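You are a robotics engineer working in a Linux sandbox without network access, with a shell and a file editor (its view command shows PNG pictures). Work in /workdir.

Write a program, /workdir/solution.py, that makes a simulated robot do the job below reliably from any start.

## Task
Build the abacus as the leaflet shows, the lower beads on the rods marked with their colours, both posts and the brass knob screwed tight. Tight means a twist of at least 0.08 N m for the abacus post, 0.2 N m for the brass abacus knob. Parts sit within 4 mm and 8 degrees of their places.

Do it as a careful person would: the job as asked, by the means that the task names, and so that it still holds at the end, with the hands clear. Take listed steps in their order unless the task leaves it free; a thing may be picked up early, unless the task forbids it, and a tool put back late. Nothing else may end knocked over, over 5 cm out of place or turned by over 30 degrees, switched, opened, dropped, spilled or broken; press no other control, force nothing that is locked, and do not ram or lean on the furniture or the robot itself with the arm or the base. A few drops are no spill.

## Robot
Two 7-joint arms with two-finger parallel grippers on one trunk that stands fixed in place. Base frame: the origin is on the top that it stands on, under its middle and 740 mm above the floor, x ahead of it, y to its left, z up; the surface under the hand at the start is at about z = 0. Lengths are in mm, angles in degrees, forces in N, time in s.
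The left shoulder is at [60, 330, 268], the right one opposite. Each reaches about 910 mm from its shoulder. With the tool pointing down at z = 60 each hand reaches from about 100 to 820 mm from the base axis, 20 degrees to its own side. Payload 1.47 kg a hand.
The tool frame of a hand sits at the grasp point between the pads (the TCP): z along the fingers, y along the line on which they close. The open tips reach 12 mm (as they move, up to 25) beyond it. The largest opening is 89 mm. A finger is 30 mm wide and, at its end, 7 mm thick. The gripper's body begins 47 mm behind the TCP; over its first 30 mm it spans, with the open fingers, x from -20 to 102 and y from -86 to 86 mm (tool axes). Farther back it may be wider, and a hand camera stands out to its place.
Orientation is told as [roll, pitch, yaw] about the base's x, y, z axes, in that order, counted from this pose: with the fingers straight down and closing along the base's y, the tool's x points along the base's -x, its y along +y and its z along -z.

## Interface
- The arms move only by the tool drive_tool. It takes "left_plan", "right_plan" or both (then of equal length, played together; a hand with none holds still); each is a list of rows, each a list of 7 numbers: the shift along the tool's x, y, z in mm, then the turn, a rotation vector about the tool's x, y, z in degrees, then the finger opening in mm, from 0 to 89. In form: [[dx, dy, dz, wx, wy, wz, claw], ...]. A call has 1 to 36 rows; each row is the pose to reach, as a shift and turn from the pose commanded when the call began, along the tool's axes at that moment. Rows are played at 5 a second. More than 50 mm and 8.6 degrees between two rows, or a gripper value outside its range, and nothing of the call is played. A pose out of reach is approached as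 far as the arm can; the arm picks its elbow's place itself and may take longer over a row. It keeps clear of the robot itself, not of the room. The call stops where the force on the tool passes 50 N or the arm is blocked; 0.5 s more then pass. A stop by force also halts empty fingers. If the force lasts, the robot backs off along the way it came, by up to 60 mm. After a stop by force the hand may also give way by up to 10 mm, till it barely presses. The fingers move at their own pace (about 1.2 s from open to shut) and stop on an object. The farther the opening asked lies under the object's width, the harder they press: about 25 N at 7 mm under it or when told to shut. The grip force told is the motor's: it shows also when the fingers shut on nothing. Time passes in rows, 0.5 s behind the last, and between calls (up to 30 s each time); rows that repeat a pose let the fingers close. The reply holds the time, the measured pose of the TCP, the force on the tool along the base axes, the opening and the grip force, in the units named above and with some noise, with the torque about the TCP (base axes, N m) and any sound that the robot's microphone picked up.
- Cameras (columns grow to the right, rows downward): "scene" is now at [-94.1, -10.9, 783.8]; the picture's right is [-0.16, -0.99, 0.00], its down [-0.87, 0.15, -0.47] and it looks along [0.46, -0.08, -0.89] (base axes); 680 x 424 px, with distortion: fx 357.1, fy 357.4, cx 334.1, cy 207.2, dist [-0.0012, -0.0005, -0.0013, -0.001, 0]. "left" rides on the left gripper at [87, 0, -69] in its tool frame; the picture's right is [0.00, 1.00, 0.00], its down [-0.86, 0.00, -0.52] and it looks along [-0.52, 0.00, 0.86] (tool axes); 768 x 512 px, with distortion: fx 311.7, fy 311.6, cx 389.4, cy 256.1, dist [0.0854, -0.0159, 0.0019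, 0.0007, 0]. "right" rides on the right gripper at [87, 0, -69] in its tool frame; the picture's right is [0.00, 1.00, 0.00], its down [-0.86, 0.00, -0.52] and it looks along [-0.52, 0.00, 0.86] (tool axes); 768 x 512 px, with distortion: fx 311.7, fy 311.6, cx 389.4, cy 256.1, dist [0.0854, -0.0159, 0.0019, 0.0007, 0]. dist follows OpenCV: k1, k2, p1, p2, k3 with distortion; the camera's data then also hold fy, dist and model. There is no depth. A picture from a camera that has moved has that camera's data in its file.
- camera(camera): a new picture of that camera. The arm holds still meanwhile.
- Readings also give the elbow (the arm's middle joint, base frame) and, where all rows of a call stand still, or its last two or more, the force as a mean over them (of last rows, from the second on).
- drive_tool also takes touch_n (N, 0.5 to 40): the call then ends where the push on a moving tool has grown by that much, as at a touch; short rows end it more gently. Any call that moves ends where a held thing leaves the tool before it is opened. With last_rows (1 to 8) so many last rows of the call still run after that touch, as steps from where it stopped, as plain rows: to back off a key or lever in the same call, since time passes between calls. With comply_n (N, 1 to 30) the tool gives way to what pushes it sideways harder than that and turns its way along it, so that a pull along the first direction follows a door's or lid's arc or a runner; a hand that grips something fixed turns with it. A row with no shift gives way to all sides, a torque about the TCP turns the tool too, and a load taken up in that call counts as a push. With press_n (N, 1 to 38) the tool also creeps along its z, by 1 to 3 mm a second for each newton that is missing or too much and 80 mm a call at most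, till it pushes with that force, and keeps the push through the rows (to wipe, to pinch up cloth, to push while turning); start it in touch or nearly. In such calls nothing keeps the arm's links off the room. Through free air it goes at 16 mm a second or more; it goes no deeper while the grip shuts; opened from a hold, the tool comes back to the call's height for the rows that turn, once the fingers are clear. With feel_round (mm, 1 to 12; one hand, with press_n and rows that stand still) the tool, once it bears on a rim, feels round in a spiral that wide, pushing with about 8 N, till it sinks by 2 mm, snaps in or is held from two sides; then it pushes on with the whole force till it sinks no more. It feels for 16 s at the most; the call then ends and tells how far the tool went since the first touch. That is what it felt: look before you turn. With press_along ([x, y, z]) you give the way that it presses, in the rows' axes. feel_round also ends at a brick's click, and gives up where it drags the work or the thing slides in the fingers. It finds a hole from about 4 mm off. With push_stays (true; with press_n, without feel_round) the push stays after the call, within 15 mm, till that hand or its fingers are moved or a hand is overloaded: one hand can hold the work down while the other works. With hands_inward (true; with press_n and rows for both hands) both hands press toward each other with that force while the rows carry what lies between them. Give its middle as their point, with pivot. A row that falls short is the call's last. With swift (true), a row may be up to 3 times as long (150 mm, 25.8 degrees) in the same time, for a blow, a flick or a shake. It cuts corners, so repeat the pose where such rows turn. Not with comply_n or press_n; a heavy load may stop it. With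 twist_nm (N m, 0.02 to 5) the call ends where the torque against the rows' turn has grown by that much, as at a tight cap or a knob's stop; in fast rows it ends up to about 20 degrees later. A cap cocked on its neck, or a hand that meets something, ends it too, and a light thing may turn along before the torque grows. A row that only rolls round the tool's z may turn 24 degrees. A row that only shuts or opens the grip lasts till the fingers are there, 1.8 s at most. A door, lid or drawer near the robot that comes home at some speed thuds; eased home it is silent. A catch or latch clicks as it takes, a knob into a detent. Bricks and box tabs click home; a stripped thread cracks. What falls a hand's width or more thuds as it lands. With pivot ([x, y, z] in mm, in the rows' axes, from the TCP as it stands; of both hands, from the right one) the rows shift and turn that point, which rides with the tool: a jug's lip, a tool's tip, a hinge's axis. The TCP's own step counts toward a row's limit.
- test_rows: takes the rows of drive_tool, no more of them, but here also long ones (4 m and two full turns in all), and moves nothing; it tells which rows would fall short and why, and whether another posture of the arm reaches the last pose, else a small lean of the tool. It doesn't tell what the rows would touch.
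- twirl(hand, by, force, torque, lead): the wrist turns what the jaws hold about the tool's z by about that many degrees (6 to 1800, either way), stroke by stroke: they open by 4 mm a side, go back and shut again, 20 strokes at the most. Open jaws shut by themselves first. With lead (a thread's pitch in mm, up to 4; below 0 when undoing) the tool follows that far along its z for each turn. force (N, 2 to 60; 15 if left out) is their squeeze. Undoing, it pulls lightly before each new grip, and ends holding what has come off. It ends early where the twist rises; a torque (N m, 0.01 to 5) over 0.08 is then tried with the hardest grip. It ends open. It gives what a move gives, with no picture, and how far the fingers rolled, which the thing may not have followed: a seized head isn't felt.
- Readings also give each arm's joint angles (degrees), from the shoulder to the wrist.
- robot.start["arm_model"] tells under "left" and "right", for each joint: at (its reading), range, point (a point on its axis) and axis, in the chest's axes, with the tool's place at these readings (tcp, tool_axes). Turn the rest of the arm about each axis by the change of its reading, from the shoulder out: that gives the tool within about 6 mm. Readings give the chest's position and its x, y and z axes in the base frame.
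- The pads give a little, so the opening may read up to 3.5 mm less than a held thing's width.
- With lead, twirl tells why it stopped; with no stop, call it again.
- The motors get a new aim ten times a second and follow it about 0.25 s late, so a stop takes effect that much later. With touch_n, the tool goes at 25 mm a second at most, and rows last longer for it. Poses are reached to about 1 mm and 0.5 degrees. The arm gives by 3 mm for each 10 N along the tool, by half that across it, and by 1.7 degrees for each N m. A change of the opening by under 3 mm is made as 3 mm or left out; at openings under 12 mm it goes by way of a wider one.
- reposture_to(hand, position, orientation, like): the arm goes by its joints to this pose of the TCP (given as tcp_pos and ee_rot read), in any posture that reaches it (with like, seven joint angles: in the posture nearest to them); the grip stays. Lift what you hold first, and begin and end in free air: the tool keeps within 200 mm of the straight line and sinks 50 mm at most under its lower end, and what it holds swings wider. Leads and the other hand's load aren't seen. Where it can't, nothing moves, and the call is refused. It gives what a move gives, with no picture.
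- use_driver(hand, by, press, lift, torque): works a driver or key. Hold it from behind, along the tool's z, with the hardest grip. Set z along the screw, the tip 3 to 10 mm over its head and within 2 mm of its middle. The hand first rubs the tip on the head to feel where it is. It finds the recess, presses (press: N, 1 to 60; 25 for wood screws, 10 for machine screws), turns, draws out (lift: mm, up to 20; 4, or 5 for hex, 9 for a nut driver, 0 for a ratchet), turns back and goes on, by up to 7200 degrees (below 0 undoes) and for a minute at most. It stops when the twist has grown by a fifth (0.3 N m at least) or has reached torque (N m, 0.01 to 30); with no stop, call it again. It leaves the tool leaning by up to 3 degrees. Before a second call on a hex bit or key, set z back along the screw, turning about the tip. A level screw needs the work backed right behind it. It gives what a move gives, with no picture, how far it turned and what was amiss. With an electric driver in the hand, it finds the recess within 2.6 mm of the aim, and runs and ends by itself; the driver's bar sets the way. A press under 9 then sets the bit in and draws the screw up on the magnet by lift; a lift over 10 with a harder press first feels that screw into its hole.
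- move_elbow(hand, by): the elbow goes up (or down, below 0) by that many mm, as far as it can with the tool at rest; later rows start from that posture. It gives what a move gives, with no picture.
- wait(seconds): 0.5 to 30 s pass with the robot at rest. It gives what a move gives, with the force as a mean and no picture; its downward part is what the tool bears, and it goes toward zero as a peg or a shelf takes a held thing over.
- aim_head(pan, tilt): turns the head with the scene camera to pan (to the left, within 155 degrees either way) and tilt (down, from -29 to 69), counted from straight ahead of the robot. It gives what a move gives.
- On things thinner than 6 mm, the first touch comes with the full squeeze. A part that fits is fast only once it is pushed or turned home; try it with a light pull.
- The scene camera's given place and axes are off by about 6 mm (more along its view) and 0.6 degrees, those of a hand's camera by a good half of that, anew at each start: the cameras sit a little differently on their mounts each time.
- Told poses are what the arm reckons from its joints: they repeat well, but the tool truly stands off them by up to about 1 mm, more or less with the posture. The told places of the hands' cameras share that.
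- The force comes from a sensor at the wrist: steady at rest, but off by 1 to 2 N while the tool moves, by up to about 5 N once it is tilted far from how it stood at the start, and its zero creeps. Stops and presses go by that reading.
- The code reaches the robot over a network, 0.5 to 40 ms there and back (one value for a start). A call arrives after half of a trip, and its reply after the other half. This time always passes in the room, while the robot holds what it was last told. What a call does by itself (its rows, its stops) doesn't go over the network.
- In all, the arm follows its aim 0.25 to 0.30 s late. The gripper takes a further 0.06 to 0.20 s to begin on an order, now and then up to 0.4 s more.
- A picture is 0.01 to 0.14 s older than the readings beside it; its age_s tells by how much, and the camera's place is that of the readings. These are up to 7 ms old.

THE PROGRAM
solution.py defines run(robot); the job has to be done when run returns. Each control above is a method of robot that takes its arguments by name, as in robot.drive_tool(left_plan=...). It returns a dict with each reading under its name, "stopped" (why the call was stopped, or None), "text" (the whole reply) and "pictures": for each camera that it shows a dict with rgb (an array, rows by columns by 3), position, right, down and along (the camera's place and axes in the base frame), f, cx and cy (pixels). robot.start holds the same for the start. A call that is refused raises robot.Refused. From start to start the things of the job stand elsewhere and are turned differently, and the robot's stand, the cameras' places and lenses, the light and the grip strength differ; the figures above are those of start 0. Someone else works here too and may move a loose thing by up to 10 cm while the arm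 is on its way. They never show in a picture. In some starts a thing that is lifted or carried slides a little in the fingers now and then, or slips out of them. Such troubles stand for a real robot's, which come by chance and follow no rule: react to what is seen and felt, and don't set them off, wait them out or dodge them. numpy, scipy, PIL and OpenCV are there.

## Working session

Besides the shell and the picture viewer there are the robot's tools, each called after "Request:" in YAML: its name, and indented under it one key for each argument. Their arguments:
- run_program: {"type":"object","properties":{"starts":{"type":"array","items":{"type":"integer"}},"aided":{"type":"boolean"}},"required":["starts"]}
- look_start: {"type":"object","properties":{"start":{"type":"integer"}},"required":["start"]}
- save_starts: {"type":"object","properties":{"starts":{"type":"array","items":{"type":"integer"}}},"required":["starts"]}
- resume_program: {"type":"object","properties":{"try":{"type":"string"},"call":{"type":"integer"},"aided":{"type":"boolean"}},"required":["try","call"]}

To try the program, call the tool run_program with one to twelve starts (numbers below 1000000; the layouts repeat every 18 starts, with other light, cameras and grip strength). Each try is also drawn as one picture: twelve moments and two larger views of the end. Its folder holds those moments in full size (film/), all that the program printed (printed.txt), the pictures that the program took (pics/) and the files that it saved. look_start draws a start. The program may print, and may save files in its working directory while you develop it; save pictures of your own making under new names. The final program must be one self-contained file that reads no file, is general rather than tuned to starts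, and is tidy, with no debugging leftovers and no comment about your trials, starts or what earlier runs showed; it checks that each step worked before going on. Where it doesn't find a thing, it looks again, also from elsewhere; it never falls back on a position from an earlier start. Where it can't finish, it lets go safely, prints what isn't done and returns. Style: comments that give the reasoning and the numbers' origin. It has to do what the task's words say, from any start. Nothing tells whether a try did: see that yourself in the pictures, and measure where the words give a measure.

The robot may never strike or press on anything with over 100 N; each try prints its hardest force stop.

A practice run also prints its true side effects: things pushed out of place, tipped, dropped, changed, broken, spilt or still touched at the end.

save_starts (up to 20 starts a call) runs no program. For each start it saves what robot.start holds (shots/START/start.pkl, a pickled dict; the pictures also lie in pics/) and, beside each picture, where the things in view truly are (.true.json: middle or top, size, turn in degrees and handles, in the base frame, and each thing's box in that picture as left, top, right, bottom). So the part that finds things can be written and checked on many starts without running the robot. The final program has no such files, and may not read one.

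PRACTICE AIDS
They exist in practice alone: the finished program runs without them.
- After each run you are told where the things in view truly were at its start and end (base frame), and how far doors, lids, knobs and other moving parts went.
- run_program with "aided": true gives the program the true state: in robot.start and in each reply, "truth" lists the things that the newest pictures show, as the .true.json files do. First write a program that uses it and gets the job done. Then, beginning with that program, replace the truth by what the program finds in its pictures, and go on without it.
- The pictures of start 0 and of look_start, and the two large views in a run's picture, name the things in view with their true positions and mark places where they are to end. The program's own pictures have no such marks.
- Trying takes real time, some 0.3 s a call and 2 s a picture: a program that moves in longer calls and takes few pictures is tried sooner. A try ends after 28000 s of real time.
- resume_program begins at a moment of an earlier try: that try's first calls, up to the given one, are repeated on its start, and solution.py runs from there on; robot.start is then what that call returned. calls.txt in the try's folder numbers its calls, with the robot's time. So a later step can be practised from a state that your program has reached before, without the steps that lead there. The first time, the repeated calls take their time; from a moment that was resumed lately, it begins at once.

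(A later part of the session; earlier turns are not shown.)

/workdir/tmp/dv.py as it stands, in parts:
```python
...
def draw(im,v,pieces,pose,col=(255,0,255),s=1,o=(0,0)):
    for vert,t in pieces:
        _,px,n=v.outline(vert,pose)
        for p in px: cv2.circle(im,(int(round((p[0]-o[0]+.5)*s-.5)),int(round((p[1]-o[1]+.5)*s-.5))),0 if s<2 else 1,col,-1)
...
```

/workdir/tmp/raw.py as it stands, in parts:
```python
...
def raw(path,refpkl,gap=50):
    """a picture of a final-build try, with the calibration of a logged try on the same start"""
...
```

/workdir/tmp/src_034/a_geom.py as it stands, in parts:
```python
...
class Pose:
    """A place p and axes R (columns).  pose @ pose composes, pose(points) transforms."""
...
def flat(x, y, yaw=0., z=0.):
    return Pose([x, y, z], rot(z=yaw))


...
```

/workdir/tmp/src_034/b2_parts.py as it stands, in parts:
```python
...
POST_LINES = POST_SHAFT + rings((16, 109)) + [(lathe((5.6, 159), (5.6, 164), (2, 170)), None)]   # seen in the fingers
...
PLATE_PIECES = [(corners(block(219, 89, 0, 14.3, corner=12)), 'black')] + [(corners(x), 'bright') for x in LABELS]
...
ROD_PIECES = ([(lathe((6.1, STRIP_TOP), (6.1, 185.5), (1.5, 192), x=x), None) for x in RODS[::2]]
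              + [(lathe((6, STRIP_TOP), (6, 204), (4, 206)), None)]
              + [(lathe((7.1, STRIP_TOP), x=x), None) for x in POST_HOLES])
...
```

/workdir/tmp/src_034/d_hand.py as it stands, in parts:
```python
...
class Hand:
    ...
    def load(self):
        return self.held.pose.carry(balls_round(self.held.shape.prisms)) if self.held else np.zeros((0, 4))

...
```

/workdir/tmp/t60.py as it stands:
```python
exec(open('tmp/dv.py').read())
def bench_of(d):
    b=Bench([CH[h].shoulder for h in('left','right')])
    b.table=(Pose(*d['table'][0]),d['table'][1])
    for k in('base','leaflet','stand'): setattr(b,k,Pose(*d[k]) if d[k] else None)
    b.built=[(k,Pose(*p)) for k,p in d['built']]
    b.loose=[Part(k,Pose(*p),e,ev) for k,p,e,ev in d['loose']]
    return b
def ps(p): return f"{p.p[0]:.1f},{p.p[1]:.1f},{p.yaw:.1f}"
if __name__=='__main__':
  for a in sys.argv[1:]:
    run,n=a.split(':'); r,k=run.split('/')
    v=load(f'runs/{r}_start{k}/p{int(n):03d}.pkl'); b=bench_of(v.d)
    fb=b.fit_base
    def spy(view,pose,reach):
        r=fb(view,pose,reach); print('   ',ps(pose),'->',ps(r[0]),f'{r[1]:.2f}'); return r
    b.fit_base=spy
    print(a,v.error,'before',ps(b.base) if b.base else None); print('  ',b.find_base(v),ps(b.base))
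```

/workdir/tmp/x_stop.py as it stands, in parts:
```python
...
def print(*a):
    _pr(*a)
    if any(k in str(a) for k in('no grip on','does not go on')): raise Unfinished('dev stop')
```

View /workdir/tmp/o.png

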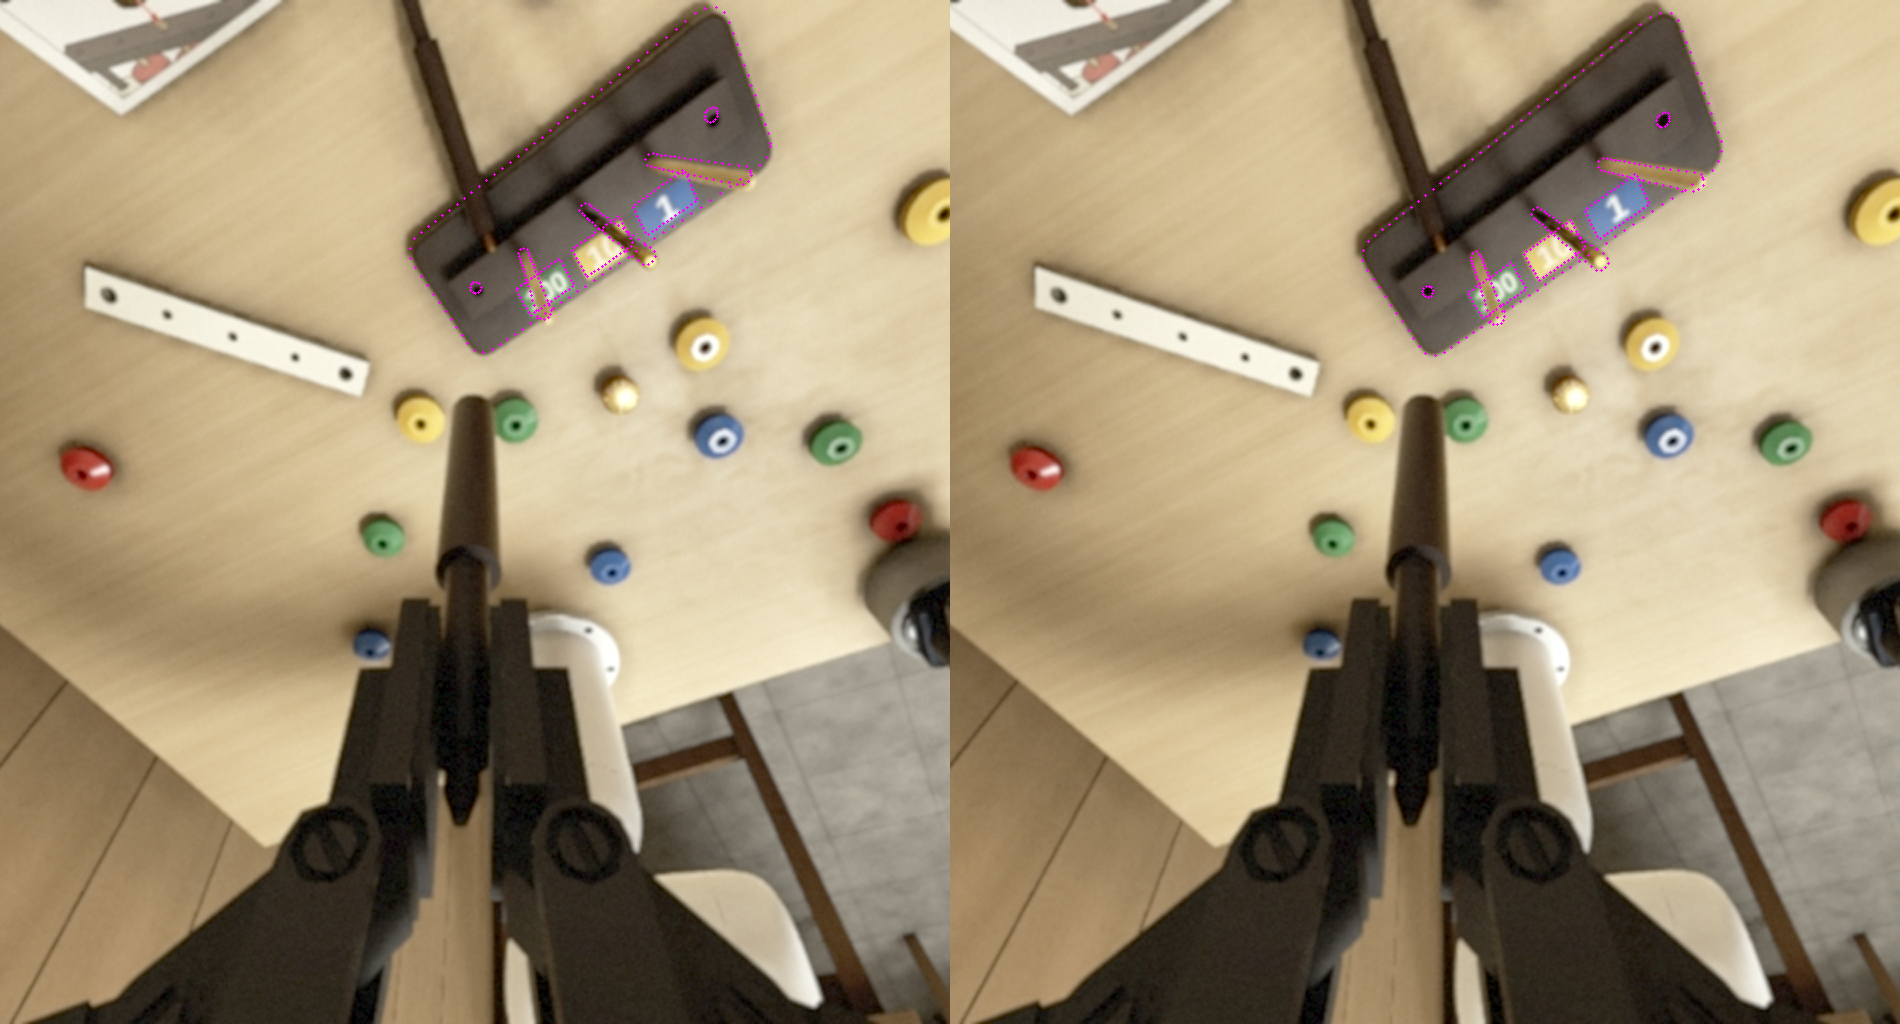

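```bash
cd /workdir && sed -n 1,66p runs/035_start35/log.txt | cut -c1-190; echo ...; sed -n 85,272p runs/035_start35/log.txt | cut -c1-200
```

```text
    3.6   repost  l [317.6, 329.7, 547.1] [0.1, 0.0, -179.9] g88.8 F[0.0, 0.2, -0.1] q[-1, -25, 1, 85, 0, 120, 0]    
    6.9   repost  r [317.3, -330.2, 547.2] [-0.1, 0.1, -179.9] g88.8 F[-0.1, 0.1, 0.3] q[0, -25, 0, 85, 0, 120, 0]    
    8.0   aim_he  r [317.4, -329.9, 547.1] [-0.1, 0.1, -179.8] g88.8 F[0.0, 0.1, 0.3] q[0, -25, 0, 85, 0, 120, 0]    
    9.0   PIC 1 scene head_views
   10.6   aim_he  r [317.4, -329.9, 547.1] [-0.1, 0.1, -179.8] g88.8 F[-0.1, 0.1, 0.4] q[0, -25, 0, 85, 0, 120, 0]    
   11.6   PIC 2 scene head_views
   11.6 find_room: True [370.7 129.8   0. ][0.  0.  0.6] [592.7 181.1   0. ][ 0.   0.  -0.1] (0.3s)
   11.6 fit_base: 0.20 (0.0s)
   11.6 fit_base: 0.99 (0.0s)
   11.6 find_base: True [413.2 156.1   0. ][  0.    0.  -83.4] (0.1s)
   14.5   repost  r [326.2, -329.9, 1082.2] [-179.6, 64.9, 0.5] g88.8 F[-0.2, 0.2, 1.0] q[-2, -10, 1, 36, 1, 40, 0]    
   17.9   repost  l [413.2, 156.1, 290.0] [0.3, 0.1, 18.8] g88.8 F[0.1, 0.3, 0.2] q[27, -16, 0, 123, 0, 73, -135]    
   18.9   PIC 3 left calibrate
   21.5   repost  l [412.9, 156.0, 289.5] [0.1, -0.2, 108.8] g88.8 F[0.0, 0.3, 0.1] q[23, -16, 3, 124, 1, 73, -46]    
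   22.5   PIC 4 left calibrate
   25.1   repost  l [413.1, 156.5, 290.0] [-0.1, -0.1, -161.2] g88.8 F[-0.1, 0.5, -0.2] q[23, -16, 2, 124, 1, 73, 44]    
   26.1   PIC 5 left calibrate
   28.7   repost  l [412.8, 155.9, 289.6] [0.0, 0.0, -70.9] g88.8 F[-0.1, 0.3, 0.1] q[23, -16, 3, 124, 1, 73, 135]    
   29.8   PIC 6 left calibrate
   29.8 fit_base: 0.96 (0.0s)
   29.8 find_base: True [422.7 149.9   0. ][  0.    0.  -83.9] (0.0s)
   29.8     fit calibrate sup 0.74 step [-2.4 -1.9  0.   0.   0.   0.2] [ 2.2 -1.9  1.3 -0.   0.  -0. ]
   29.8     fit calibrate sup 0.80 step [ 0.1  0.1  0.   0.   0.  -0. ] [ 0.6  0.9  0.2  0.1 -0.1 -0. ]
   29.8     fit calibrate sup 0.80 step [-0. -0.  0.  0.  0. -0.] [ 0.  0.  0.  0. -0.  0.]
   29.8     fit calibrate sup 0.95 step [ 0.   0.1  0.   0.   0.  -0.1] 
   29.8     fit calibrate sup 0.83 step [-0.1  0.1  0.   0.   0.  -0. ] 
   29.8     fit calibrate sup 0.61 step [ 0.3 -0.2  0.   0.   0.   0.3] 
   29.8     fit calibrate sup 0.83 step [-0.2 -0.1  0.   0.   0.   0.1] 
   29.8 fit_base: 0.83 (0.0s)
   29.8 find_base: True [420.5 152.2   0. ][  0.    0.  -83.6] (0.0s)
   32.2   repost  l [560.2, 211.4, 706.7] [55.1, 19.1, -115.9] g88.8 F[0.1, 0.4, 0.5] q[12, -13, 1, 79, 0, 57, 67]    
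   34.2   repost  l [326.6, 329.8, 1081.7] [-179.2, 65.2, 0.9] g88.8 F[-0.3, 1.3, 0.7] q[1, -10, -1, 34, -1, 41, 0]    
   36.4   repost  r [602.7, -60.9, 712.9] [55.4, 19.1, -76.3] g88.8 F[0.4, -0.1, 0.4] q[26, 8, 0, 54, 0, 61, -67]    
   38.4   repost  r [420.7, 152.3, 289.6] [0.0, 0.1, 8.3] g88.8 F[0.4, -0.3, 0.3] q[51, 26, 3, 72, -1, 82, -134]    
   39.4   PIC 7 right calibrate
   42.0   repost  r [420.2, 152.6, 289.9] [0.0, 0.1, -82.0] g88.8 F[0.1, 0.0, 0.6] q[54, 26, -1, 72, 0, 82, -45]    
   43.0   PIC 8 right calibrate
   45.6   repost  r [420.4, 152.6, 289.7] [0.0, 0.1, -171.9] g88.8 F[-0.1, 0.1, 0.5] q[54, 26, -1, 72, 0, 82, 45]    
   46.6   PIC 9 right calibrate
   49.2   repost  r [420.6, 152.3, 289.9] [-0.1, 0.1, 98.3] g88.8 F[-0.1, 0.1, 0.3] q[54, 26, 0, 72, 0, 82, 135]    
   50.2   PIC 10 right calibrate
   50.2 fit_base: 0.93 (0.0s)
   50.2 find_base: True [420.5 152.2   0. ][  0.    0.  -83.6] (0.0s)
   50.2     fit calibrate sup 0.73 step [0.8 2.  0.  0.  0.  0.2] [-1.2 -2.6 -2.5  0.   0.1  0. ]
   50.2     fit calibrate sup 0.80 step [-0. -0.  0.  0.  0. -0.] [-0.   0.8  0.1  0.1  0.   0. ]
   50.2     fit calibrate sup 0.80 step [-0.  0.  0.  0.  0. -0.] [ 0.   0.1  0.   0.  -0.   0. ]
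   50.2     fit calibrate sup 0.95 step [-0.   0.2  0.   0.   0.  -0. ] 
   50.2     fit calibrate sup 0.82 step [-0.1 -0.1  0.   0.   0.  -0. ] 
   50.2     fit calibrate sup 0.58 step [-0.1 -0.   0.   0.   0.   0. ] 
   50.2     fit calibrate sup 0.84 step [ 0.2 -0.   0.   0.   0.  -0. ] 
   50.2 observe: 13 shown of 13 (0.7s)
   50.2 observe: 6 shown of 18 (0.5s)
   50.2 observe: 10 shown of 18 (0.7s)
   50.2 observe: 14 shown of 21 (0.8s)
   50.2 observe: 14 shown of 21 (1.0s)
   50.2 observe: 11 shown of 21 (0.8s)
   50.2 observe: 12 shown of 21 (0.9s)
   50.2 observe: 13 shown of 21 (0.9s)
   50.2 observe: 14 shown of 21 (0.9s)
   50.2 observe: 11 shown of 21 (0.7s)
   50.2 survey: [('beam', 461, 404, 3.6), ('yellow', 302, 109, 6.8), ('knob', 294, 174, 4.2), ('red', 428, 572, 4.4), ('blue', 226, 118, 5.5), ('green', 180, 42, 6.2), ('blue', 147, 238, 4.8
   50.2 best_grip: post [ 519.  -109.8    9. ][0. 0. 0.] ev 2.4 left cost 9 len 150.0 [ 519.  -109.8  168. ][  0.   0. 180.] (0.1s)
   61.1   repost  r [601.7, -58.8, 713.7] [-55.3, 19.0, 129.0] g88.8 F[-0.1, 0.3, 0.4] q[30, 8, -4, 53, 1, 61, 67]    
   63.1   repost  r [326.9, -329.8, 1081.5] [179.5, 65.0, -0.5] g88.8 F[-0.2, -0.5, 0.8] q[4, -10, -2, 36, -3, 40, 1]    
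   64.7   drive_  l [326.9, 330.0, 1082.1] [-179.8, 64.8, 0.3] g24.0 F[0.1, 1.5, 0.8] q[1, -10, 0, 35, -1, 40, 0]    
   69.8   drive_  l [518.3, -111.3, 228.1] [0.1, 0.1, -179.9] g24.0 F[0.0, 0.4, -0.3] q[13, 44, 52, 68, -34, 83, 61]    
...
   84.9 best_grip: post [ 518.7 -109.6    9. ][0. 0. 0.] ev 4.4 left cost 6 len 150.0 [ 518.7 -109.6  168. ][ 0.  0. 90.] (0.1s)
   86.6   PIC 15 left sight
   89.6   drive_  l [518.6, -110.0, 227.6] [-0.1, -0.2, -0.2] g24.0 F[-0.3, 0.5, -0.3] q[32, 35, 18, 70, -11, 77, -131]    
   90.6   PIC 16 left sight
   93.7   drive_  l [519.1, -110.0, 227.8] [0.1, -0.1, 90.2] g24.0 F[-0.4, 0.4, 0.0] q[42, 34, 2, 69, -1, 77, -45]    
   93.7     fit sight sup 0.71 step [ 0.1 -0.1  0.   0.   0.   0. ] 
   93.7   test_rows every row is in reach
   96.6   drive_* l [518.6, -109.5, 167.8] [0.1, -0.1, 90.2] g24.0 F[-0.4, 0.6, -0.1] q[42, 36, 2, 77, -1, 68, -45]    
   98.0   drive_  l [518.6, -109.5, 168.0] [0.1, -0.1, 90.2] g10.1 F[-0.3, 0.6, 0.1] q[42, 36, 2, 77, -1, 68, -45]    
   99.8   drive_  l [518.2, -109.9, 348.5] [0.1, 0.0, 90.2] g10.1 F[-0.4, 0.5, -0.7] q[43, 47, 3, 27, -2, 106, -45]    
  102.1   repost  l [421.5, 204.9, 407.9] [0.3, -0.1, 152.7] g10.1 F[-0.1, 0.7, -0.4] q[18, -16, 1, 104, 1, 92, -9]    
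  103.2   drive_  l [421.6, 204.8, 407.6] [0.3, -0.2, 152.7] g23.5 F[-0.1, 0.4, -0.3] q[18, -16, 1, 104, 1, 92, -9] {'heard': 'thud'}   
  105.9   drive_  l [421.6, 204.9, 407.6] [0.3, -0.2, 152.7] g0.0 F[-0.1, 0.5, -0.2] q[18, -16, 1, 104, 1, 92, -9]    
  105.9 PRINT Trying again: DEV DROP post 0 at [-53.   5.]
  107.0   drive_  l [421.6, 204.9, 407.6] [0.3, -0.2, 152.7] g18.7 F[-0.1, 0.5, -0.2] q[18, -16, 1, 104, 1, 92, -9]    
  108.0   PIC 17 left recover
  108.0 observe: 15 shown of 21 (0.9s)
  108.0 best_grip: post [ 519.3 -169.1    9. ][0. 0. 0.] ev 3.0 left cost 14 len 90.0 [ 519.3 -169.1  168. ][  0.   0. 180.] (0.1s)
  110.1   drive_  l [421.6, 204.9, 407.5] [0.3, -0.2, 152.7] g24.0 F[0.0, 0.4, -0.2] q[18, -16, 1, 104, 1, 92, -9]    
  113.0   repost  l [519.1, -169.2, 229.1] [-0.1, 0.0, -179.8] g24.0 F[0.0, 0.4, 0.1] q[47, 49, 0, 44, 0, 86, 48]    
  114.0   PIC 18 left pick
  114.0 observe: 4 shown of 21 (0.9s)
  114.0 best_grip: post [ 516.8 -169.3    9. ][0. 0. 0.] ev 3.5 left cost 10 len 90.0 [ 516.8 -169.3  168. ][  0.   0. 180.] (0.1s)
  115.9   PIC 19 left sight
  119.8   drive_  l [516.9, -169.4, 227.8] [0.2, 0.1, 90.1] g24.0 F[-0.1, 0.6, 0.1] q[41, 49, 14, 46, -10, 86, -38]    
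  120.8   PIC 20 left sight
  123.8   drive_  l [516.7, -169.2, 228.6] [-0.1, 0.0, -179.9] g24.0 F[-0.5, 0.3, 0.1] q[47, 48, 1, 46, -1, 86, 48]    
  123.8     fit sight sup 0.69 step [ 1.9 -0.2  0.   0.   0.   0. ] 
  123.8   test_rows every row is in reach
  127.2   drive_* l [518.4, -169.5, 167.7] [-0.2, -0.1, 180.0] g24.0 F[-0.4, 0.5, 0.2] q[47, 48, 1, 57, -1, 76, 48]    
  128.5   drive_  l [518.4, -169.5, 167.7] [-0.2, -0.1, 180.0] g10.1 F[-0.4, 0.5, 0.2] q[47, 48, 1, 57, -1, 76, 48]    
  130.0   drive_  l [518.4, -169.5, 257.8] [-0.2, -0.1, 180.0] g10.1 F[-0.2, 0.2, 0.3] q[47, 54, 1, 30, -1, 96, 48]    
  132.5   repost  l [412.7, 232.1, 396.3] [0.0, 0.0, 152.4] g10.1 F[-0.4, 0.6, -0.2] q[16, -20, 0, 109, 0, 91, -12]    
  133.5   PIC 21 left measure
  133.5 fit_base: 0.72 (0.0s)
  133.5 fit_base: 0.71 (0.0s)
  133.5 fit_base: 0.71 (0.0s)
  133.5 fit_base: 0.71 (0.0s)
  133.5 find_base: True [419.8 151.4   0. ][  0.    0.  -83.6] (0.2s)
  133.5 measure: True held [ -0.1   0.2 158.6][ 0.  0. -0.] (0.9s)
  135.6   drive_  l [412.4, 232.2, 290.5] [0.0, 0.0, 152.4] g10.1 F[0.0, 0.7, -0.2] q[15, -22, 0, 128, 0, 74, -12]    
  136.6   PIC 22 left measure
  136.6 fit_base: 0.64 (0.0s)
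  136.6 fit_base: 0.42 (0.0s)
  136.6 fit_base: 0.33 (0.0s)
  136.6 fit_base: 0.18 (0.0s)
  136.6 find_base: True [420.  151.4   0. ][  0.    0.  -83.6] (0.2s)
  136.6 measure: True held [ -0.2   0.4 158.7][ 0.  0. -0.] (0.9s)
  138.5   drive_  l [410.4, 240.3, 203.6] [0.0, 0.0, 152.4] g10.1 F[-0.6, 0.9, -0.4] q[15, -19, 0, 141, 0, 59, -13]    
  140.5   drive_* l [410.5, 240.0, 191.4] [0.0, 0.1, 152.4] g10.1 F[-0.4, 0.4, 0.5] q[15, -18, 0, 142, 0, 56, -13]  STOP stopped in row 8 (left hand): the force on the tool changed by as much as was a
  141.2   drive_  l [410.1, 240.1, 202.0] [0.0, 0.0, 152.4] g10.1 F[-0.4, 0.6, -0.3] q[15, -19, 0, 141, 0, 58, -13]    
  142.0   drive_  l [411.6, 232.3, 201.8] [0.0, 0.0, 152.5] g10.1 F[-0.5, 0.6, -0.4] q[15, -18, 0, 140, 0, 58, -12]    
  143.2   drive_* l [411.6, 232.1, 195.3] [0.0, 0.0, 152.5] g10.1 F[-0.3, 0.5, 0.1] q[15, -18, 0, 141, 0, 57, -12]    
  144.5   drive_* l [411.5, 232.5, 191.5] [0.0, 0.1, 152.5] g10.1 F[-0.3, 0.2, 0.9] q[15, -18, 0, 141, 0, 56, -12]  STOP stopped in row 4 (left hand): the force on the tool changed by as much as was a
  145.3   drive_  l [411.0, 232.3, 193.3] [0.0, 0.0, 152.5] g10.1 F[-0.4, 0.4, -0.1] q[15, -18, 0, 141, 0, 57, -12]    
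  146.0   drive_  l [411.4, 232.2, 202.1] [0.0, 0.0, 152.4] g10.1 F[-0.3, 0.4, -0.1] q[15, -19, 0, 140, 0, 58, -12]    
  146.8   drive_  l [412.6, 231.5, 201.6] [0.0, 0.0, 152.5] g10.1 F[-0.6, 0.6, -0.3] q[15, -18, 0, 140, 0, 58, -12]    
  148.0   drive_* l [412.7, 231.1, 195.2] [0.0, 0.0, 152.4] g10.1 F[-0.5, 0.5, 0.0] q[15, -18, 0, 141, 0, 57, -12]    
  149.4   drive_* l [413.0, 231.0, 191.6] [0.0, 0.1, 152.4] g10.1 F[-0.6, 0.5, 0.9] q[15, -18, 0, 141, 0, 56, -12]  STOP stopped in row 5 (left hand): the force on the tool changed by as much as was a
  150.1   drive_  l [412.6, 231.0, 193.4] [0.0, -0.1, 152.4] g10.1 F[-0.7, 0.3, -0.2] q[15, -18, 0, 141, 0, 57, -12]    
  150.9   drive_  l [412.1, 231.2, 201.9] [0.0, 0.0, 152.4] g10.1 F[-0.8, 0.5, -0.4] q[15, -18, 0, 140, 0, 58, -12]    
  151.7   drive_  l [410.0, 233.1, 201.7] [0.0, 0.0, 152.5] g10.1 F[-0.4, 0.8, 0.1] q[15, -19, 0, 140, 0, 58, -12]    
  152.8   drive_* l [410.0, 232.2, 194.8] [0.0, 0.0, 152.4] g10.1 F[-0.2, 0.4, 0.1] q[15, -18, 0, 141, 0, 57, -12]    
  154.2   drive_* l [410.6, 232.7, 191.2] [0.0, 0.1, 152.4] g10.1 F[-0.4, 0.2, 0.5] q[15, -18, 0, 142, 0, 56, -12]  STOP stopped in row 4 (left hand): the force on the tool changed by as much as was a
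  155.0   drive_  l [409.8, 232.7, 193.9] [0.0, 0.0, 152.4] g10.1 F[-0.5, 0.2, -0.3] q[15, -18, 0, 141, 0, 57, -12]    
  155.7   drive_  l [410.1, 232.9, 201.0] [0.0, 0.0, 152.5] g10.1 F[-0.4, 0.6, -0.4] q[15, -19, 0, 141, 0, 58, -12]    
  156.5   drive_  l [413.1, 233.0, 200.7] [0.0, 0.0, 152.5] g10.1 F[-1.0, 0.5, -0.1] q[15, -18, 0, 140, 0, 58, -12]    
  157.6   drive_* l [413.0, 233.1, 195.3] [0.0, 0.0, 152.4] g10.1 F[-0.6, 0.5, -0.1] q[15, -18, 0, 141, 0, 57, -12]    
  159.1   drive_* l [413.2, 233.0, 191.2] [0.0, 0.0, 152.5] g10.1 F[-0.5, 0.2, 0.2] q[15, -17, 0, 141, 0, 56, -12]  STOP stopped in row 5 (left hand): the force on the tool changed by as much as was a
  159.9   drive_  l [412.5, 232.9, 194.0] [0.0, 0.0, 152.4] g10.1 F[-0.6, 0.6, -0.3] q[15, -18, 0, 141, 0, 57, -12]    
  160.6   drive_  l [413.0, 233.2, 201.5] [0.0, 0.1, 152.4] g10.1 F[-0.2, 0.3, 0.0] q[15, -18, 0, 140, 0, 58, -12]    
  161.4   drive_  l [410.8, 230.4, 201.3] [0.0, 0.0, 152.4] g10.1 F[-0.5, 0.6, -0.1] q[15, -18, 1, 140, 0, 58, -12]    
  162.5   drive_* l [411.1, 230.3, 195.4] [0.0, 0.0, 152.5] g10.1 F[-0.5, 0.8, -0.2] q[15, -18, 1, 141, 0, 57, -12]    
  164.0   drive_* l [411.9, 230.2, 191.1] [0.0, 0.0, 152.4] g10.1 F[-0.5, 0.5, 0.9] q[15, -18, 1, 141, 0, 56, -12]  STOP stopped in row 5 (left hand): the force on the tool changed by as much as was a
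  164.8   drive_  l [411.2, 230.0, 193.2] [0.0, 0.0, 152.4] g10.1 F[-0.4, 0.7, -0.4] q[15, -18, 1, 141, 0, 57, -12]    
  165.5   drive_  l [411.3, 230.1, 201.7] [0.0, 0.0, 152.4] g10.1 F[-0.6, 0.9, -0.2] q[15, -18, 1, 140, 0, 58, -12]    
  166.3   drive_  l [411.1, 233.8, 201.7] [0.0, 0.0, 152.5] g10.1 F[-0.6, 0.6, -0.3] q[15, -19, 0, 140, 0, 58, -12]    
  167.4   drive_* l [411.5, 233.7, 195.3] [0.0, 0.0, 152.5] g10.1 F[-0.8, 0.4, 0.0] q[15, -18, 0, 141, 0, 57, -12]    
  168.9   drive_* l [411.5, 233.6, 191.2] [0.0, 0.0, 152.4] g10.1 F[-0.3, 0.4, 0.5] q[15, -18, 0, 142, 0, 56, -12]  STOP stopped in row 5 (left hand): the force on the tool changed by as much as was a
  169.7   drive_  l [411.3, 233.6, 193.9] [0.0, 0.1, 152.4] g10.1 F[-0.4, 0.4, -0.1] q[15, -18, 0, 141, 0, 57, -12]    
  170.5   drive_  l [411.3, 233.6, 201.3] [0.0, 0.1, 152.4] g10.1 F[-0.2, 0.6, -0.1] q[15, -19, 0, 140, 0, 58, -12]    
  171.2   drive_  l [409.6, 231.9, 201.0] [0.0, 0.0, 152.4] g10.1 F[-0.6, 0.7, -0.1] q[15, -19, 1, 141, 0, 58, -12]    
  172.4   drive_* l [409.4, 231.1, 195.4] [0.0, 0.0, 152.4] g10.1 F[-0.8, 0.7, -0.4] q[15, -18, 1, 141, 0, 57, -12]    
  173.9   drive_* l [409.9, 231.1, 190.8] [0.0, 0.1, 152.4] g10.1 F[-0.3, 0.3, 0.3] q[15, -18, 1, 142, 0, 56, -12]  STOP stopped in row 5 (left hand): the force on the tool changed by as much as was a
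  174.7   drive_  l [409.4, 231.3, 192.8] [0.0, 0.0, 152.4] g10.1 F[-0.6, 0.6, -0.5] q[15, -18, 1, 142, 0, 57, -12]    
  175.4   drive_  l [409.6, 231.2, 202.0] [0.0, 0.0, 152.4] g10.1 F[-0.5, 0.7, -0.6] q[15, -19, 1, 140, 0, 58, -12]    
  176.2   drive_  l [414.1, 230.6, 201.6] [0.0, 0.0, 152.5] g10.1 F[-0.4, 0.7, -0.1] q[15, -18, 1, 140, 0, 58, -12]    
  177.3   drive_* l [414.1, 230.6, 195.1] [0.0, 0.0, 152.5] g10.1 F[-0.7, 0.7, -0.3] q[15, -17, 1, 140, 0, 57, -12]    
  178.9   drive_* l [415.0, 230.5, 190.7] [0.0, 0.1, 152.5] g10.1 F[-0.2, 0.6, 0.3] q[15, -17, 1, 141, 0, 56, -12]  STOP stopped in row 5 (left hand): the force on the tool changed by as much as was a
  179.6   drive_  l [414.2, 231.0, 193.4] [0.0, 0.0, 152.5] g10.1 F[-0.5, 0.6, -0.4] q[15, -17, 1, 141, 0, 57, -12]    
  180.4   drive_  l [413.8, 230.9, 201.6] [0.0, 0.0, 152.5] g10.1 F[-0.4, 0.6, -0.4] q[15, -18, 1, 140, 0, 58, -12]    
  181.1   drive_  l [408.4, 233.9, 201.1] [0.0, 0.0, 152.5] g10.1 F[-0.7, 0.6, -0.2] q[15, -19, 1, 141, 0, 58, -12]    
  182.3   drive_* l [408.5, 233.9, 195.2] [0.0, 0.0, 152.5] g10.1 F[-0.6, 0.8, -0.1] q[15, -19, 1, 142, 0, 57, -12]    
  183.7   drive_* l [409.1, 233.5, 190.2] [0.0, 0.1, 152.4] g10.1 F[-0.4, 0.4, 0.5] q[15, -18, 1, 142, 0, 56, -12]  STOP stopped in row 5 (left hand): the force on the tool changed by as much as was a
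  184.5   drive_  l [408.8, 233.9, 193.0] [0.0, 0.0, 152.5] g10.1 F[-0.4, 0.6, -0.3] q[15, -19, 1, 142, 0, 57, -12]    
  185.2   drive_  l [408.1, 233.8, 201.7] [0.0, 0.0, 152.4] g10.1 F[-0.5, 0.7, -0.2] q[15, -19, 1, 141, 0, 58, -12]    
  186.0   drive_  l [414.1, 231.8, 201.4] [0.0, 0.0, 152.5] g10.1 F[-0.4, 0.6, 0.2] q[15, -18, 1, 140, 0, 58, -12]    
  187.1   drive_* l [413.9, 232.1, 194.9] [0.0, 0.0, 152.5] g10.1 F[-0.4, 0.7, -0.4] q[15, -18, 1, 140, 0, 57, -12]    
  188.7   drive_* l [414.7, 231.6, 190.0] [0.0, 0.1, 152.5] g10.1 F[-0.2, 0.6, 0.4] q[15, -17, 1, 141, 0, 56, -12]  STOP stopped in row 5 (left hand): the force on the tool changed by as much as was a
  189.4   drive_  l [413.7, 232.0, 192.3] [0.0, 0.0, 152.5] g10.1 F[-0.4, 0.4, -0.3] q[15, -17, 1, 141, 0, 56, -12]    
  190.2   drive_  l [413.5, 232.0, 201.9] [0.0, 0.0, 152.5] g10.1 F[-0.4, 0.5, -0.3] q[15, -18, 1, 140, 0, 58, -12]    
  190.9   drive_  l [413.2, 229.8, 201.8] [0.0, 0.0, 152.4] g10.1 F[-0.4, 0.7, -0.5] q[15, -18, 1, 140, 0, 58, -12]    
  192.1   drive_* l [412.1, 230.3, 195.4] [0.0, 0.0, 152.4] g10.1 F[-0.9, 0.7, -0.2] q[15, -18, 1, 141, 0, 57, -12]    
  193.8   drive_* l [413.5, 229.9, 190.0] [0.0, 0.1, 152.5] g10.1 F[-0.3, 0.2, 0.3] q[15, -17, 1, 141, 0, 56, -12]  STOP stopped in row 6 (left hand): the force on the tool changed by as much as was a
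  194.5   drive_  l [412.6, 230.1, 191.9] [0.0, 0.0, 152.4] g10.1 F[-0.6, 0.6, -0.4] q[15, -17, 1, 141, 0, 56, -12]    
  195.3   drive_  l [412.5, 230.2, 202.6] [0.0, 0.0, 152.5] g10.1 F[-0.4, 0.5, -0.7] q[15, -18, 1, 140, 0, 58, -12]    
  196.0   drive_  l [410.2, 234.6, 201.0] [0.0, 0.0, 152.5] g10.1 F[-0.4, 0.5, -0.5] q[15, -19, 1, 141, 0, 58, -12]    
  197.2   drive_* l [409.7, 234.9, 195.1] [0.0, 0.0, 152.5] g10.1 F[-0.9, 0.5, -0.5] q[14, -18, 1, 141, 0, 57, -12]    
  198.9   drive_* l [409.9, 233.9, 180.8] [0.0, 0.0, 152.4] g10.1 F[-0.8, 0.6, -0.1] q[15, -17, 1, 143, 0, 54, -12]    
  198.9 insert: post at [-82.9  -1.2  21.4][   0.    0. -124.] (0.2s)
  202.7   drive_  l [413.7, 230.8, 180.0] [-0.1, 0.3, 32.4] g10.1 F[-0.5, 0.5, -0.3] q[30, -17, -14, 142, -5, 55, -128]    
  203.7   drive_  l [413.9, 231.3, 180.0] [0.2, -0.1, 32.4] g17.5 F[-0.6, 0.5, -0.1] q[30, -17, -14, 142, -5, 55, -128]    
  206.6   drive_  l [413.5, 231.6, 180.0] [-0.2, 0.1, -89.6] g17.5 F[-0.5, 0.8, -0.3] q[-2, -17, 17, 142, 6, 55, 101]    
  207.4   drive_  l [411.0, 231.3, 182.0] [-0.2, 0.1, -89.9] g17.5 F[-0.4, 0.8, -0.3] q[-2, -18, 17, 142, 6, 55, 101]    
  209.7   twirl  l [411.0, 231.3, 181.9] [-0.2, 0.1, -89.9] g0.0 F[-0.4, 0.7, -0.3] q[-2, -18, 17, 142, 6, 55, 101]  STOP the jaws are shut, and hold nothing  
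  211.0   drive_  l [411.0, 231.3, 181.9] [-0.2, 0.1, -80.9] g18.0 F[-0.3, 0.7, -0.3] q[-3, -18, 18, 142, 6, 55, 110]    
  211.8   drive_  l [410.7, 232.6, 181.9] [0.3, -0.1, -80.9] g18.0 F[-0.2, 0.7, -0.2] q[-3, -18, 18, 143, 7, 55, 109]    
  214.1   twirl  l [410.6, 232.6, 181.9] [0.3, -0.1, -80.9] g0.0 F[-0.1, 0.6, -0.2] q[-3, -18, 18, 143, 7, 55, 109]  STOP the jaws are shut, and hold nothing  
  215.4   drive_  l [410.6, 232.6, 181.9] [0.3, -0.1, -79.7] g18.0 F[-0.5, 0.9, -0.4] q[-3, -18, 18, 143, 7, 55, 110]    
  216.2   drive_  l [411.2, 231.3, 181.8] [-0.2, 0.1, -79.7] g18.0 F[-0.3, 0.8, -0.5] q[-3, -18, 18, 142, 6, 55, 111]    
  218.5   twirl  l [411.3, 231.3, 182.7] [-0.2, 0.1, -79.7] g0.0 F[-0.5, 0.7, -0.4] q[-3, -18, 18, 142, 6, 55, 111]  STOP the jaws are shut, and hold nothing  
  219.8   drive_  l [411.3, 231.3, 182.7] [-0.2, 0.1, -80.2] g18.0 F[-0.5, 0.7, -0.4] q[-3, -18, 18, 142, 6, 55, 110]    
  220.6   drive_  l [411.4, 232.2, 181.5] [-0.2, 0.1, -80.2] g18.0 F[-0.6, 0.9, -0.4] q[-3, -18, 18, 142, 6, 55, 110]    
  222.9   twirl  l [411.3, 232.3, 181.5] [0.2, -0.1, -80.2] g0.0 F[-0.3, 0.8, -0.1] q[-3, -18, 18, 142, 7, 55, 110]  STOP the jaws are shut, and hold nothing  
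  224.2   drive_  l [411.3, 232.3, 181.5] [0.2, -0.1, -80.2] g18.0 F[-0.3, 0.9, -0.1] q[-3, -18, 18, 142, 7, 55, 110]    
  225.0   drive_  l [410.0, 231.7, 182.3] [-0.2, 0.1, -80.2] g18.0 F[-0.7, 0.9, -0.1] q[-3, -18, 18, 142, 7, 55, 110]    
  227.4   twirl  l [410.1, 231.7, 182.3] [-0.2, 0.1, -80.2] g0.0 F[-0.6, 1.0, 0.0] q[-3, -18, 18, 142, 7, 55, 110]  STOP the jaws are shut, and hold nothing  
  228.7   drive_  l [410.1, 231.7, 182.3] [-0.2, 0.1, -80.2] g18.0 F[-0.6, 1.1, -0.1] q[-3, -18, 18, 142, 7, 55, 110]    
  229.4   drive_  l [411.8, 232.2, 182.2] [0.2, -0.1, -80.2] g18.0 F[-0.4, 1.0, -0.5] q[-3, -18, 18, 142, 7, 55, 110]    
  231.8   twirl  l [411.7, 232.2, 182.1] [0.2, -0.1, -80.2] g0.0 F[-0.2, 0.9, -0.5] q[-3, -18, 18, 142, 7, 55, 110]  STOP the jaws are shut, and hold nothing  
  233.1   drive_  l [411.7, 232.2, 182.1] [0.2, -0.1, -80.2] g18.0 F[-0.3, 0.8, -0.4] q[-3, -18, 18, 142, 7, 55, 110]    
  233.8   drive_  l [410.5, 231.3, 182.3] [-0.2, 0.1, -80.2] g18.0 F[-0.5, 0.8, -0.2] q[-3, -18, 18, 142, 6, 55, 110]    
  236.2   twirl  l [410.5, 231.3, 182.3] [-0.2, 0.1, -80.2] g0.0 F[-0.5, 0.8, -0.1] q[-3, -18, 18, 142, 6, 55, 110]  STOP the jaws are shut, and hold nothing  
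  237.5   drive_  l [410.5, 231.3, 182.2] [-0.2, 0.1, -80.2] g18.0 F[-0.6, 0.9, -0.1] q[-3, -18, 18, 142, 6, 55, 110]    
  238.2   drive_  l [411.5, 232.2, 181.4] [0.2, -0.1, -80.2] g18.0 F[-0.6, 0.6, 0.1] q[-3, -18, 18, 142, 7, 55, 110]    
  240.6   twirl  l [411.2, 232.3, 181.7] [0.3, -0.1, -80.2] g0.0 F[-0.3, 0.8, 0.0] q[-3, -18, 18, 143, 7, 55, 110]  STOP the jaws are shut, and hold nothing  
  241.9   drive_  l [411.2, 232.2, 181.7] [0.3, -0.1, -80.2] g18.0 F[-0.2, 0.7, 0.0] q[-3, -18, 18, 143, 7, 55, 110]    
  242.6   drive_  l [411.2, 232.2, 181.6] [-0.2, 0.1, -80.2] g18.0 F[-0.6, 0.9, -0.1] q[-3, -18, 18, 142, 6, 55, 110]    
  245.0   twirl  l [411.0, 231.8, 181.5] [-0.2, 0.1, -80.2] g0.0 F[-0.6, 0.9, 0.0] q[-3, -18, 18, 142, 6, 55, 110]  STOP the jaws are shut, and hold nothing  
  246.3   drive_  l [411.0, 231.8, 181.4] [-0.2, 0.1, -80.2] g18.0 F[-0.6, 0.8, -0.1] q[-3, -18, 18, 142, 6, 55, 110]    
  247.1   drive_  l [410.9, 231.4, 182.5] [-0.2, 0.1, -80.2] g18.0 F[-0.4, 1.0, -0.2] q[-3, -18, 18, 142, 6, 55, 110]    
  249.4   twirl  l [410.9, 231.4, 182.5] [-0.2, 0.1, -80.2] g0.0 F[-0.4, 1.1, -0.3] q[-3, -18, 18, 142, 6, 55, 110]  STOP the jaws are shut, and hold nothing  
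  250.7   drive_  l [410.9, 231.4, 182.5] [-0.2, 0.1, -80.2] g18.0 F[-0.3, 1.0, -0.2] q[-3, -18, 18, 142, 6, 55, 110]    
  251.5   drive_  l [410.9, 231.5, 181.5] [0.3, -0.2, -80.2] g18.0 F[-0.3, 1.1, -0.1] q[-3, -18, 18, 143, 7, 55, 110]    
  253.8   twirl  l [411.5, 232.7, 181.5] [0.3, -0.2, -80.2] g0.0 F[-0.2, 0.8, -0.3] q[-3, -18, 18, 143, 7, 55, 110]  STOP the jaws are shut, and hold nothing  
  255.2   drive_  l [411.5, 232.7, 181.5] [0.3, -0.2, -80.2] g18.0 F[-0.2, 0.9, -0.3] q[-3, -18, 18, 143, 7, 55, 110]    
  255.9   drive_  l [410.8, 231.4, 182.5] [-0.2, 0.1, -80.2] g18.0 F[-0.1, 0.8, -0.2] q[-3, -18, 18, 142, 6, 55, 110]    
  258.3   twirl  l [410.8, 231.4, 182.4] [-0.2, 0.1, -80.2] g0.0 F[-0.2, 0.7, -0.1] q[-3, -18, 18, 142, 6, 55, 110]  STOP the jaws are shut, and hold nothing  
  259.4   drive_  l [410.8, 231.4, 182.4] [-0.2, 0.1, -80.2] g18.0 F[-0.2, 0.7, -0.2] q[-3, -18, 18, 142, 6, 55, 110]    
  262.4   drive_  l [410.7, 231.4, 182.2] [0.3, 0.1, 59.4] g18.0 F[-0.5, 0.8, -0.1] q[26, -17, -10, 142, -4, 55, -102]    
  263.1   drive_  l [410.7, 231.3, 182.2] [-0.2, 0.0, 59.4] g18.0 F[-0.5, 0.9, -0.1] q[26, -18, -10, 143, -4, 55, -102]    
  265.5   twirl  l [410.7, 231.4, 182.2] [-0.2, 0.0, 59.4] g0.0 F[-0.5, 0.9, -0.1] q[26, -18, -10, 143, -4, 55, -102]  STOP the jaws are shut, and hold nothing  
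  266.8   drive_  l [410.7, 231.3, 182.2] [-0.2, 0.0, 51.6] g18.0 F[-0.6, 0.8, 0.2] q[27, -18, -11, 143, -4, 55, -110]    
  267.6   drive_  l [411.2, 232.5, 182.1] [0.2, 0.2, 51.6] g18.0 F[-0.6, 0.7, -0.2] q[27, -17, -11, 142, -4, 55, -110]    
  269.9   twirl  l [411.2, 232.4, 182.0] [0.2, 0.2, 51.6] g0.0 F[-0.7, 0.7, -0.1] q[27, -17, -11, 142, -4, 55, -110]  STOP the jaws are shut, and hold nothing  
  271.2   drive_  l [411.2, 232.4, 182.0] [0.2, 0.2, 51.6] g18.0 F[-0.7, 0.8, 0.0] q[27, -17, -11, 142, -4, 55, -110]    
  272.0   drive_  l [410.8, 231.5, 181.9] [-0.2, 0.0, 51.6] g18.0 F[-0.5, 0.4, 0.2] q[27, -18, -11, 143, -4, 54, -110]    
  274.3   twirl  l [410.8, 231.5, 181.8] [-0.2, 0.0, 51.6] g0.0 F[-0.6, 0.4, 0.1] q[27, -18, -11, 143, -4, 54, -110]  STOP the jaws are shut, and hold nothing  
  275.6   drive_  l [410.9, 231.6, 181.8] [-0.2, -0.1, 51.1] g18.0 F[-0.6, 0.8, 0.2] q[27, -18, -11, 143, -4, 54, -110]    
  276.4   drive_  l [410.9, 231.6, 181.8] [-0.2, -0.1, 51.1] g18.0 F[-0.6, 0.8, 0.3] q[27, -18, -11, 143, -4, 54, -110]    
  279.0   twirl  l [410.7, 232.2, 181.7] [0.0, -0.1, 51.1] g0.0 F[-0.3, 0.6, 0.2] q[27, -17, -11, 142, -4, 55, -110]  STOP the jaws are shut, and hold nothing  
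  280.3   drive_  l [410.7, 232.2, 181.7] [0.1, -0.1, 51.1] g18.0 F[-0.2, 0.7, 0.0] q[27, -17, -11, 142, -4, 55, -110]    
  281.1   drive_  l [410.7, 232.2, 181.7] [0.1, -0.1, 51.1] g18.0 F[-0.3, 0.7, 0.2] q[27, -17, -11, 142, -4, 55, -110]    
  283.4   twirl  l [410.7, 232.2, 181.7] [0.1, -0.1, 51.1] g0.0 F[-0.5, 0.6, 0.2] q[27, -17, -11, 142, -4, 55, -110]  STOP the jaws are shut, and hold nothing  
  284.7   drive_  l [410.7, 232.2, 181.7] [0.1, -0.1, 51.1] g18.0 F[-0.4, 0.6, 0.2] q[27, -17, -11, 142, -4, 55, -110]    
  285.5   drive_  l [411.7, 231.6, 182.8] [0.1, -0.1, 51.1] g18.0 F[-0.7, 0.7, 0.0] q[27, -17, -11, 142, -4, 55, -110]    
  287.9   twirl  l [411.7, 231.6, 182.7] [0.1, -0.1, 51.0] g0.0 F[-0.7, 0.7, 0.0] q[27, -17, -11, 142, -4, 55, -110]  STOP the jaws are shut, and hold nothing  
  289.2   drive_  l [411.7, 231.6, 182.7] [0.1, -0.1, 51.0] g18.0 F[-0.7, 0.7, 0.1] q[27, -17, -11, 142, -4, 55, -110]    
  289.9   drive_  l [410.8, 231.9, 181.4] [0.1, -0.1, 51.1] g18.0 F[-0.5, 0.7, 0.1] q[27, -17, -11, 142, -4, 55, -110]    
  292.6   twirl  l [410.7, 231.8, 181.4] [0.0, 0.1, 51.0] g0.0 F[-0.6, 0.9, 0.1] q[27, -17, -11, 142, -4, 55, -110]  STOP the jaws are shut, and hold nothing  
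  293.9   drive_  l [410.7, 231.8, 181.4] [0.0, 0.1, 51.0] g18.0 F[-0.6, 0.7, 0.2] q[27, -17, -11, 142, -4, 55, -110]    
  294.6   drive_  l [410.8, 231.9, 182.5] [0.0, 0.1, 51.0] g18.0 F[-0.5, 0.9, 0.1] q[27, -18, -11, 142, -4, 55, -110]    
  297.0   twirl  l [410.8, 231.9, 182.4] [0.0, 0.1, 51.0] g0.0 F[-0.5, 0.9, 0.1] q[27, -18, -11, 142, -4, 55, -110]  STOP the jaws are shut, and hold nothing  
  298.3   drive_  l [410.8, 231.9, 182.4] [0.0, 0.1, 51.0] g18.0 F[-0.3, 1.0, 0.0] q[27, -18, -11, 142, -4, 55, -110]    
  299.0   drive_  l [410.8, 231.9, 182.4] [0.0, 0.1, 51.0] g18.0 F[-0.5, 1.1, 0.0] q[27, -18, -11, 142, -4, 55, -110]    
  301.4   twirl  l [410.8, 231.8, 182.4] [0.0, 0.1, 51.0] g0.0 F[-0.5, 1.0, 0.1] q[27, -18, -11, 142, -4, 55, -110]  STOP the jaws are shut, and hold nothing  
  302.7   drive_  l [410.8, 231.8, 182.3] [0.0, 0.1, 51.0] g18.0 F[-0.4, 1.0, 0.1] q[27, -18, -11, 142, -4, 55, -110]    
  303.4   drive_  l [411.7, 231.4, 181.1] [0.0, 0.1, 51.0] g18.0 F[-0.3, 1.0, -0.1] q[27, -17, -11, 142, -4, 55, -110]    
  305.8   twirl  l [411.7, 231.4, 181.1] [0.0, 0.1, 51.0] g0.0 F[-0.3, 1.0, -0.1] q[27, -17, -11, 142, -4, 55, -110]  STOP the jaws are shut, and hold nothing  
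  307.1   drive_  l [411.7, 231.4, 181.0] [0.0, 0.1, 51.0] g18.0 F[-0.2, 1.1, -0.2] q[27, -17, -11, 142, -4, 55, -110]    
  307.9   drive_  l [410.8, 231.5, 182.3] [0.1, -0.3, 51.0] g18.0 F[-0.2, 0.7, 0.0] q[27, -18, -11, 142, -4, 55, -110]    
  310.2   twirl  l [411.1, 232.1, 182.3] [0.1, -0.3, 51.0] g0.0 F[-0.4, 1.0, -0.3] q[27, -17, -11, 142, -4, 55, -110]  STOP the jaws are shut, and hold nothing  
  311.5   drive_  l [411.1, 232.1, 182.2] [0.1, -0.3, 51.0] g18.0 F[-0.4, 1.1, -0.4] q[27, -17, -11, 142, -4, 55, -110]    
  312.3   drive_  l [410.8, 231.4, 182.1] [-0.1, 0.1, 51.0] g18.0 F[-0.2, 1.0, 0.0] q[27, -17, -11, 142, -4, 55, -110]    
  314.6   twirl  l [410.8, 231.3, 182.1] [0.0, 0.1, 51.0] g0.0 F[-0.2, 1.1, 0.0] q[27, -17, -11, 142, -4, 55, -110]  STOP the jaws are shut, and hold nothing  
  314.6 PRINT FAIL the post neither gets tight nor comes off pic 22
  314.6 PRINT Stopped: the post neither gets tight nor comes off. Not mounted: post, post, green, green, green, green, yellow, yellow, yellow, yellow, blue, blue, blue, blue, beam, red, red, red, rail
  316.6   drive_  l [409.4, 232.6, 395.6] [-0.1, 0.1, 50.9] g18.0 F[-0.5, 0.9, -0.2] q[28, -21, -9, 110, -3, 91, -110]    
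```

```bash
cd /workdir && ls runs/035_start35 runs/035_start35/film | head -60; cat > tmp/t102.py <<'P'
exec(open('tmp/raw.py').read())
ims=[]
for n in (19,20,22):
    v=load(f'runs/035_start35/p0{n}.pkl'); b=bench_of(v.d)
    s=2; im=cv2.resize(bgr(v,.6),None,fx=s,fy=s,interpolation=cv2.INTER_CUBIC)
    if n==22:
        draw(im,v,PLATE_PIECES+ROD_PIECES,flat(420,151.4,-83.6),(255,0,255),s)
        draw(im,v,POST_LINES,v.tool@Pose(*v.d['held'][1]),(0,255,0),s)
    else: draw(im,v,POST_LINES,flat(518.7,-169.5,0,9),(0,255,0),s)
    ims.append(im[:,450:1100])
    for t in v.d['truth']:
        if 'post' in t['name'] or 'base' in t['name']: print(n,t)
cv2.imwrite('tmp/o.png',np.hstack(ims))
P
python3 tmp/t102.py; tail -30 runs/035_start35/printed.txt | cut -c1-250
```

```text
runs/035_start35:
calls.txt
film
film.png
log.txt
p001.pkl
p002.pkl
p003.pkl
p004.pkl
p005.pkl
p006.pkl
p007.pkl
p008.pkl
p009.pkl
p010.pkl
p011.pkl
p012.pkl
p013.pkl
p014.pkl
p015.pkl
p016.pkl
p017.pkl
p018.pkl
p019.pkl
p020.pkl
p021.pkl
p022.pkl
pics
printed.txt
solution.py

runs/035_start35/film:
00_0s.png
01_12s.png
02_38s.png
03_70s.png
04_87s.png
05_106s.png
06_136s.png
07_159s.png
08_189s.png
09_223s.png
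10_279s.png
11_320s.png
19 {'name': 'toy abacus base', 'centre': [423.0, 152.0, 103.0], 'size': [220.0, 90.0, 206.0], 'yaw': -83.0, 'tilt': 0, 'foot_top_z': [0.0, 206.0]}
20 {'name': 'toy abacus base', 'centre': [423.0, 152.0, 103.0], 'size': [220.0, 90.0, 206.0], 'yaw': -83.0, 'tilt': 0, 'foot_top_z': [0.0, 206.0]}
22 {'name': 'toy abacus base', 'centre': [423.0, 152.0, 103.0], 'size': [220.0, 90.0, 206.0], 'yaw': -83.0, 'tilt': 0, 'foot_top_z': [0.0, 206.0]}
106 Trying again: DEV DROP post 0 at [-53.   5.]
114 grasp post 0 [330  57   9] lean 0 pic 18
315 FAIL the post neither gets tight nor comes off pic 22
315 Stopped: the post neither gets tight nor comes off. Not mounted: post, post, green, green, green, green, yello
```

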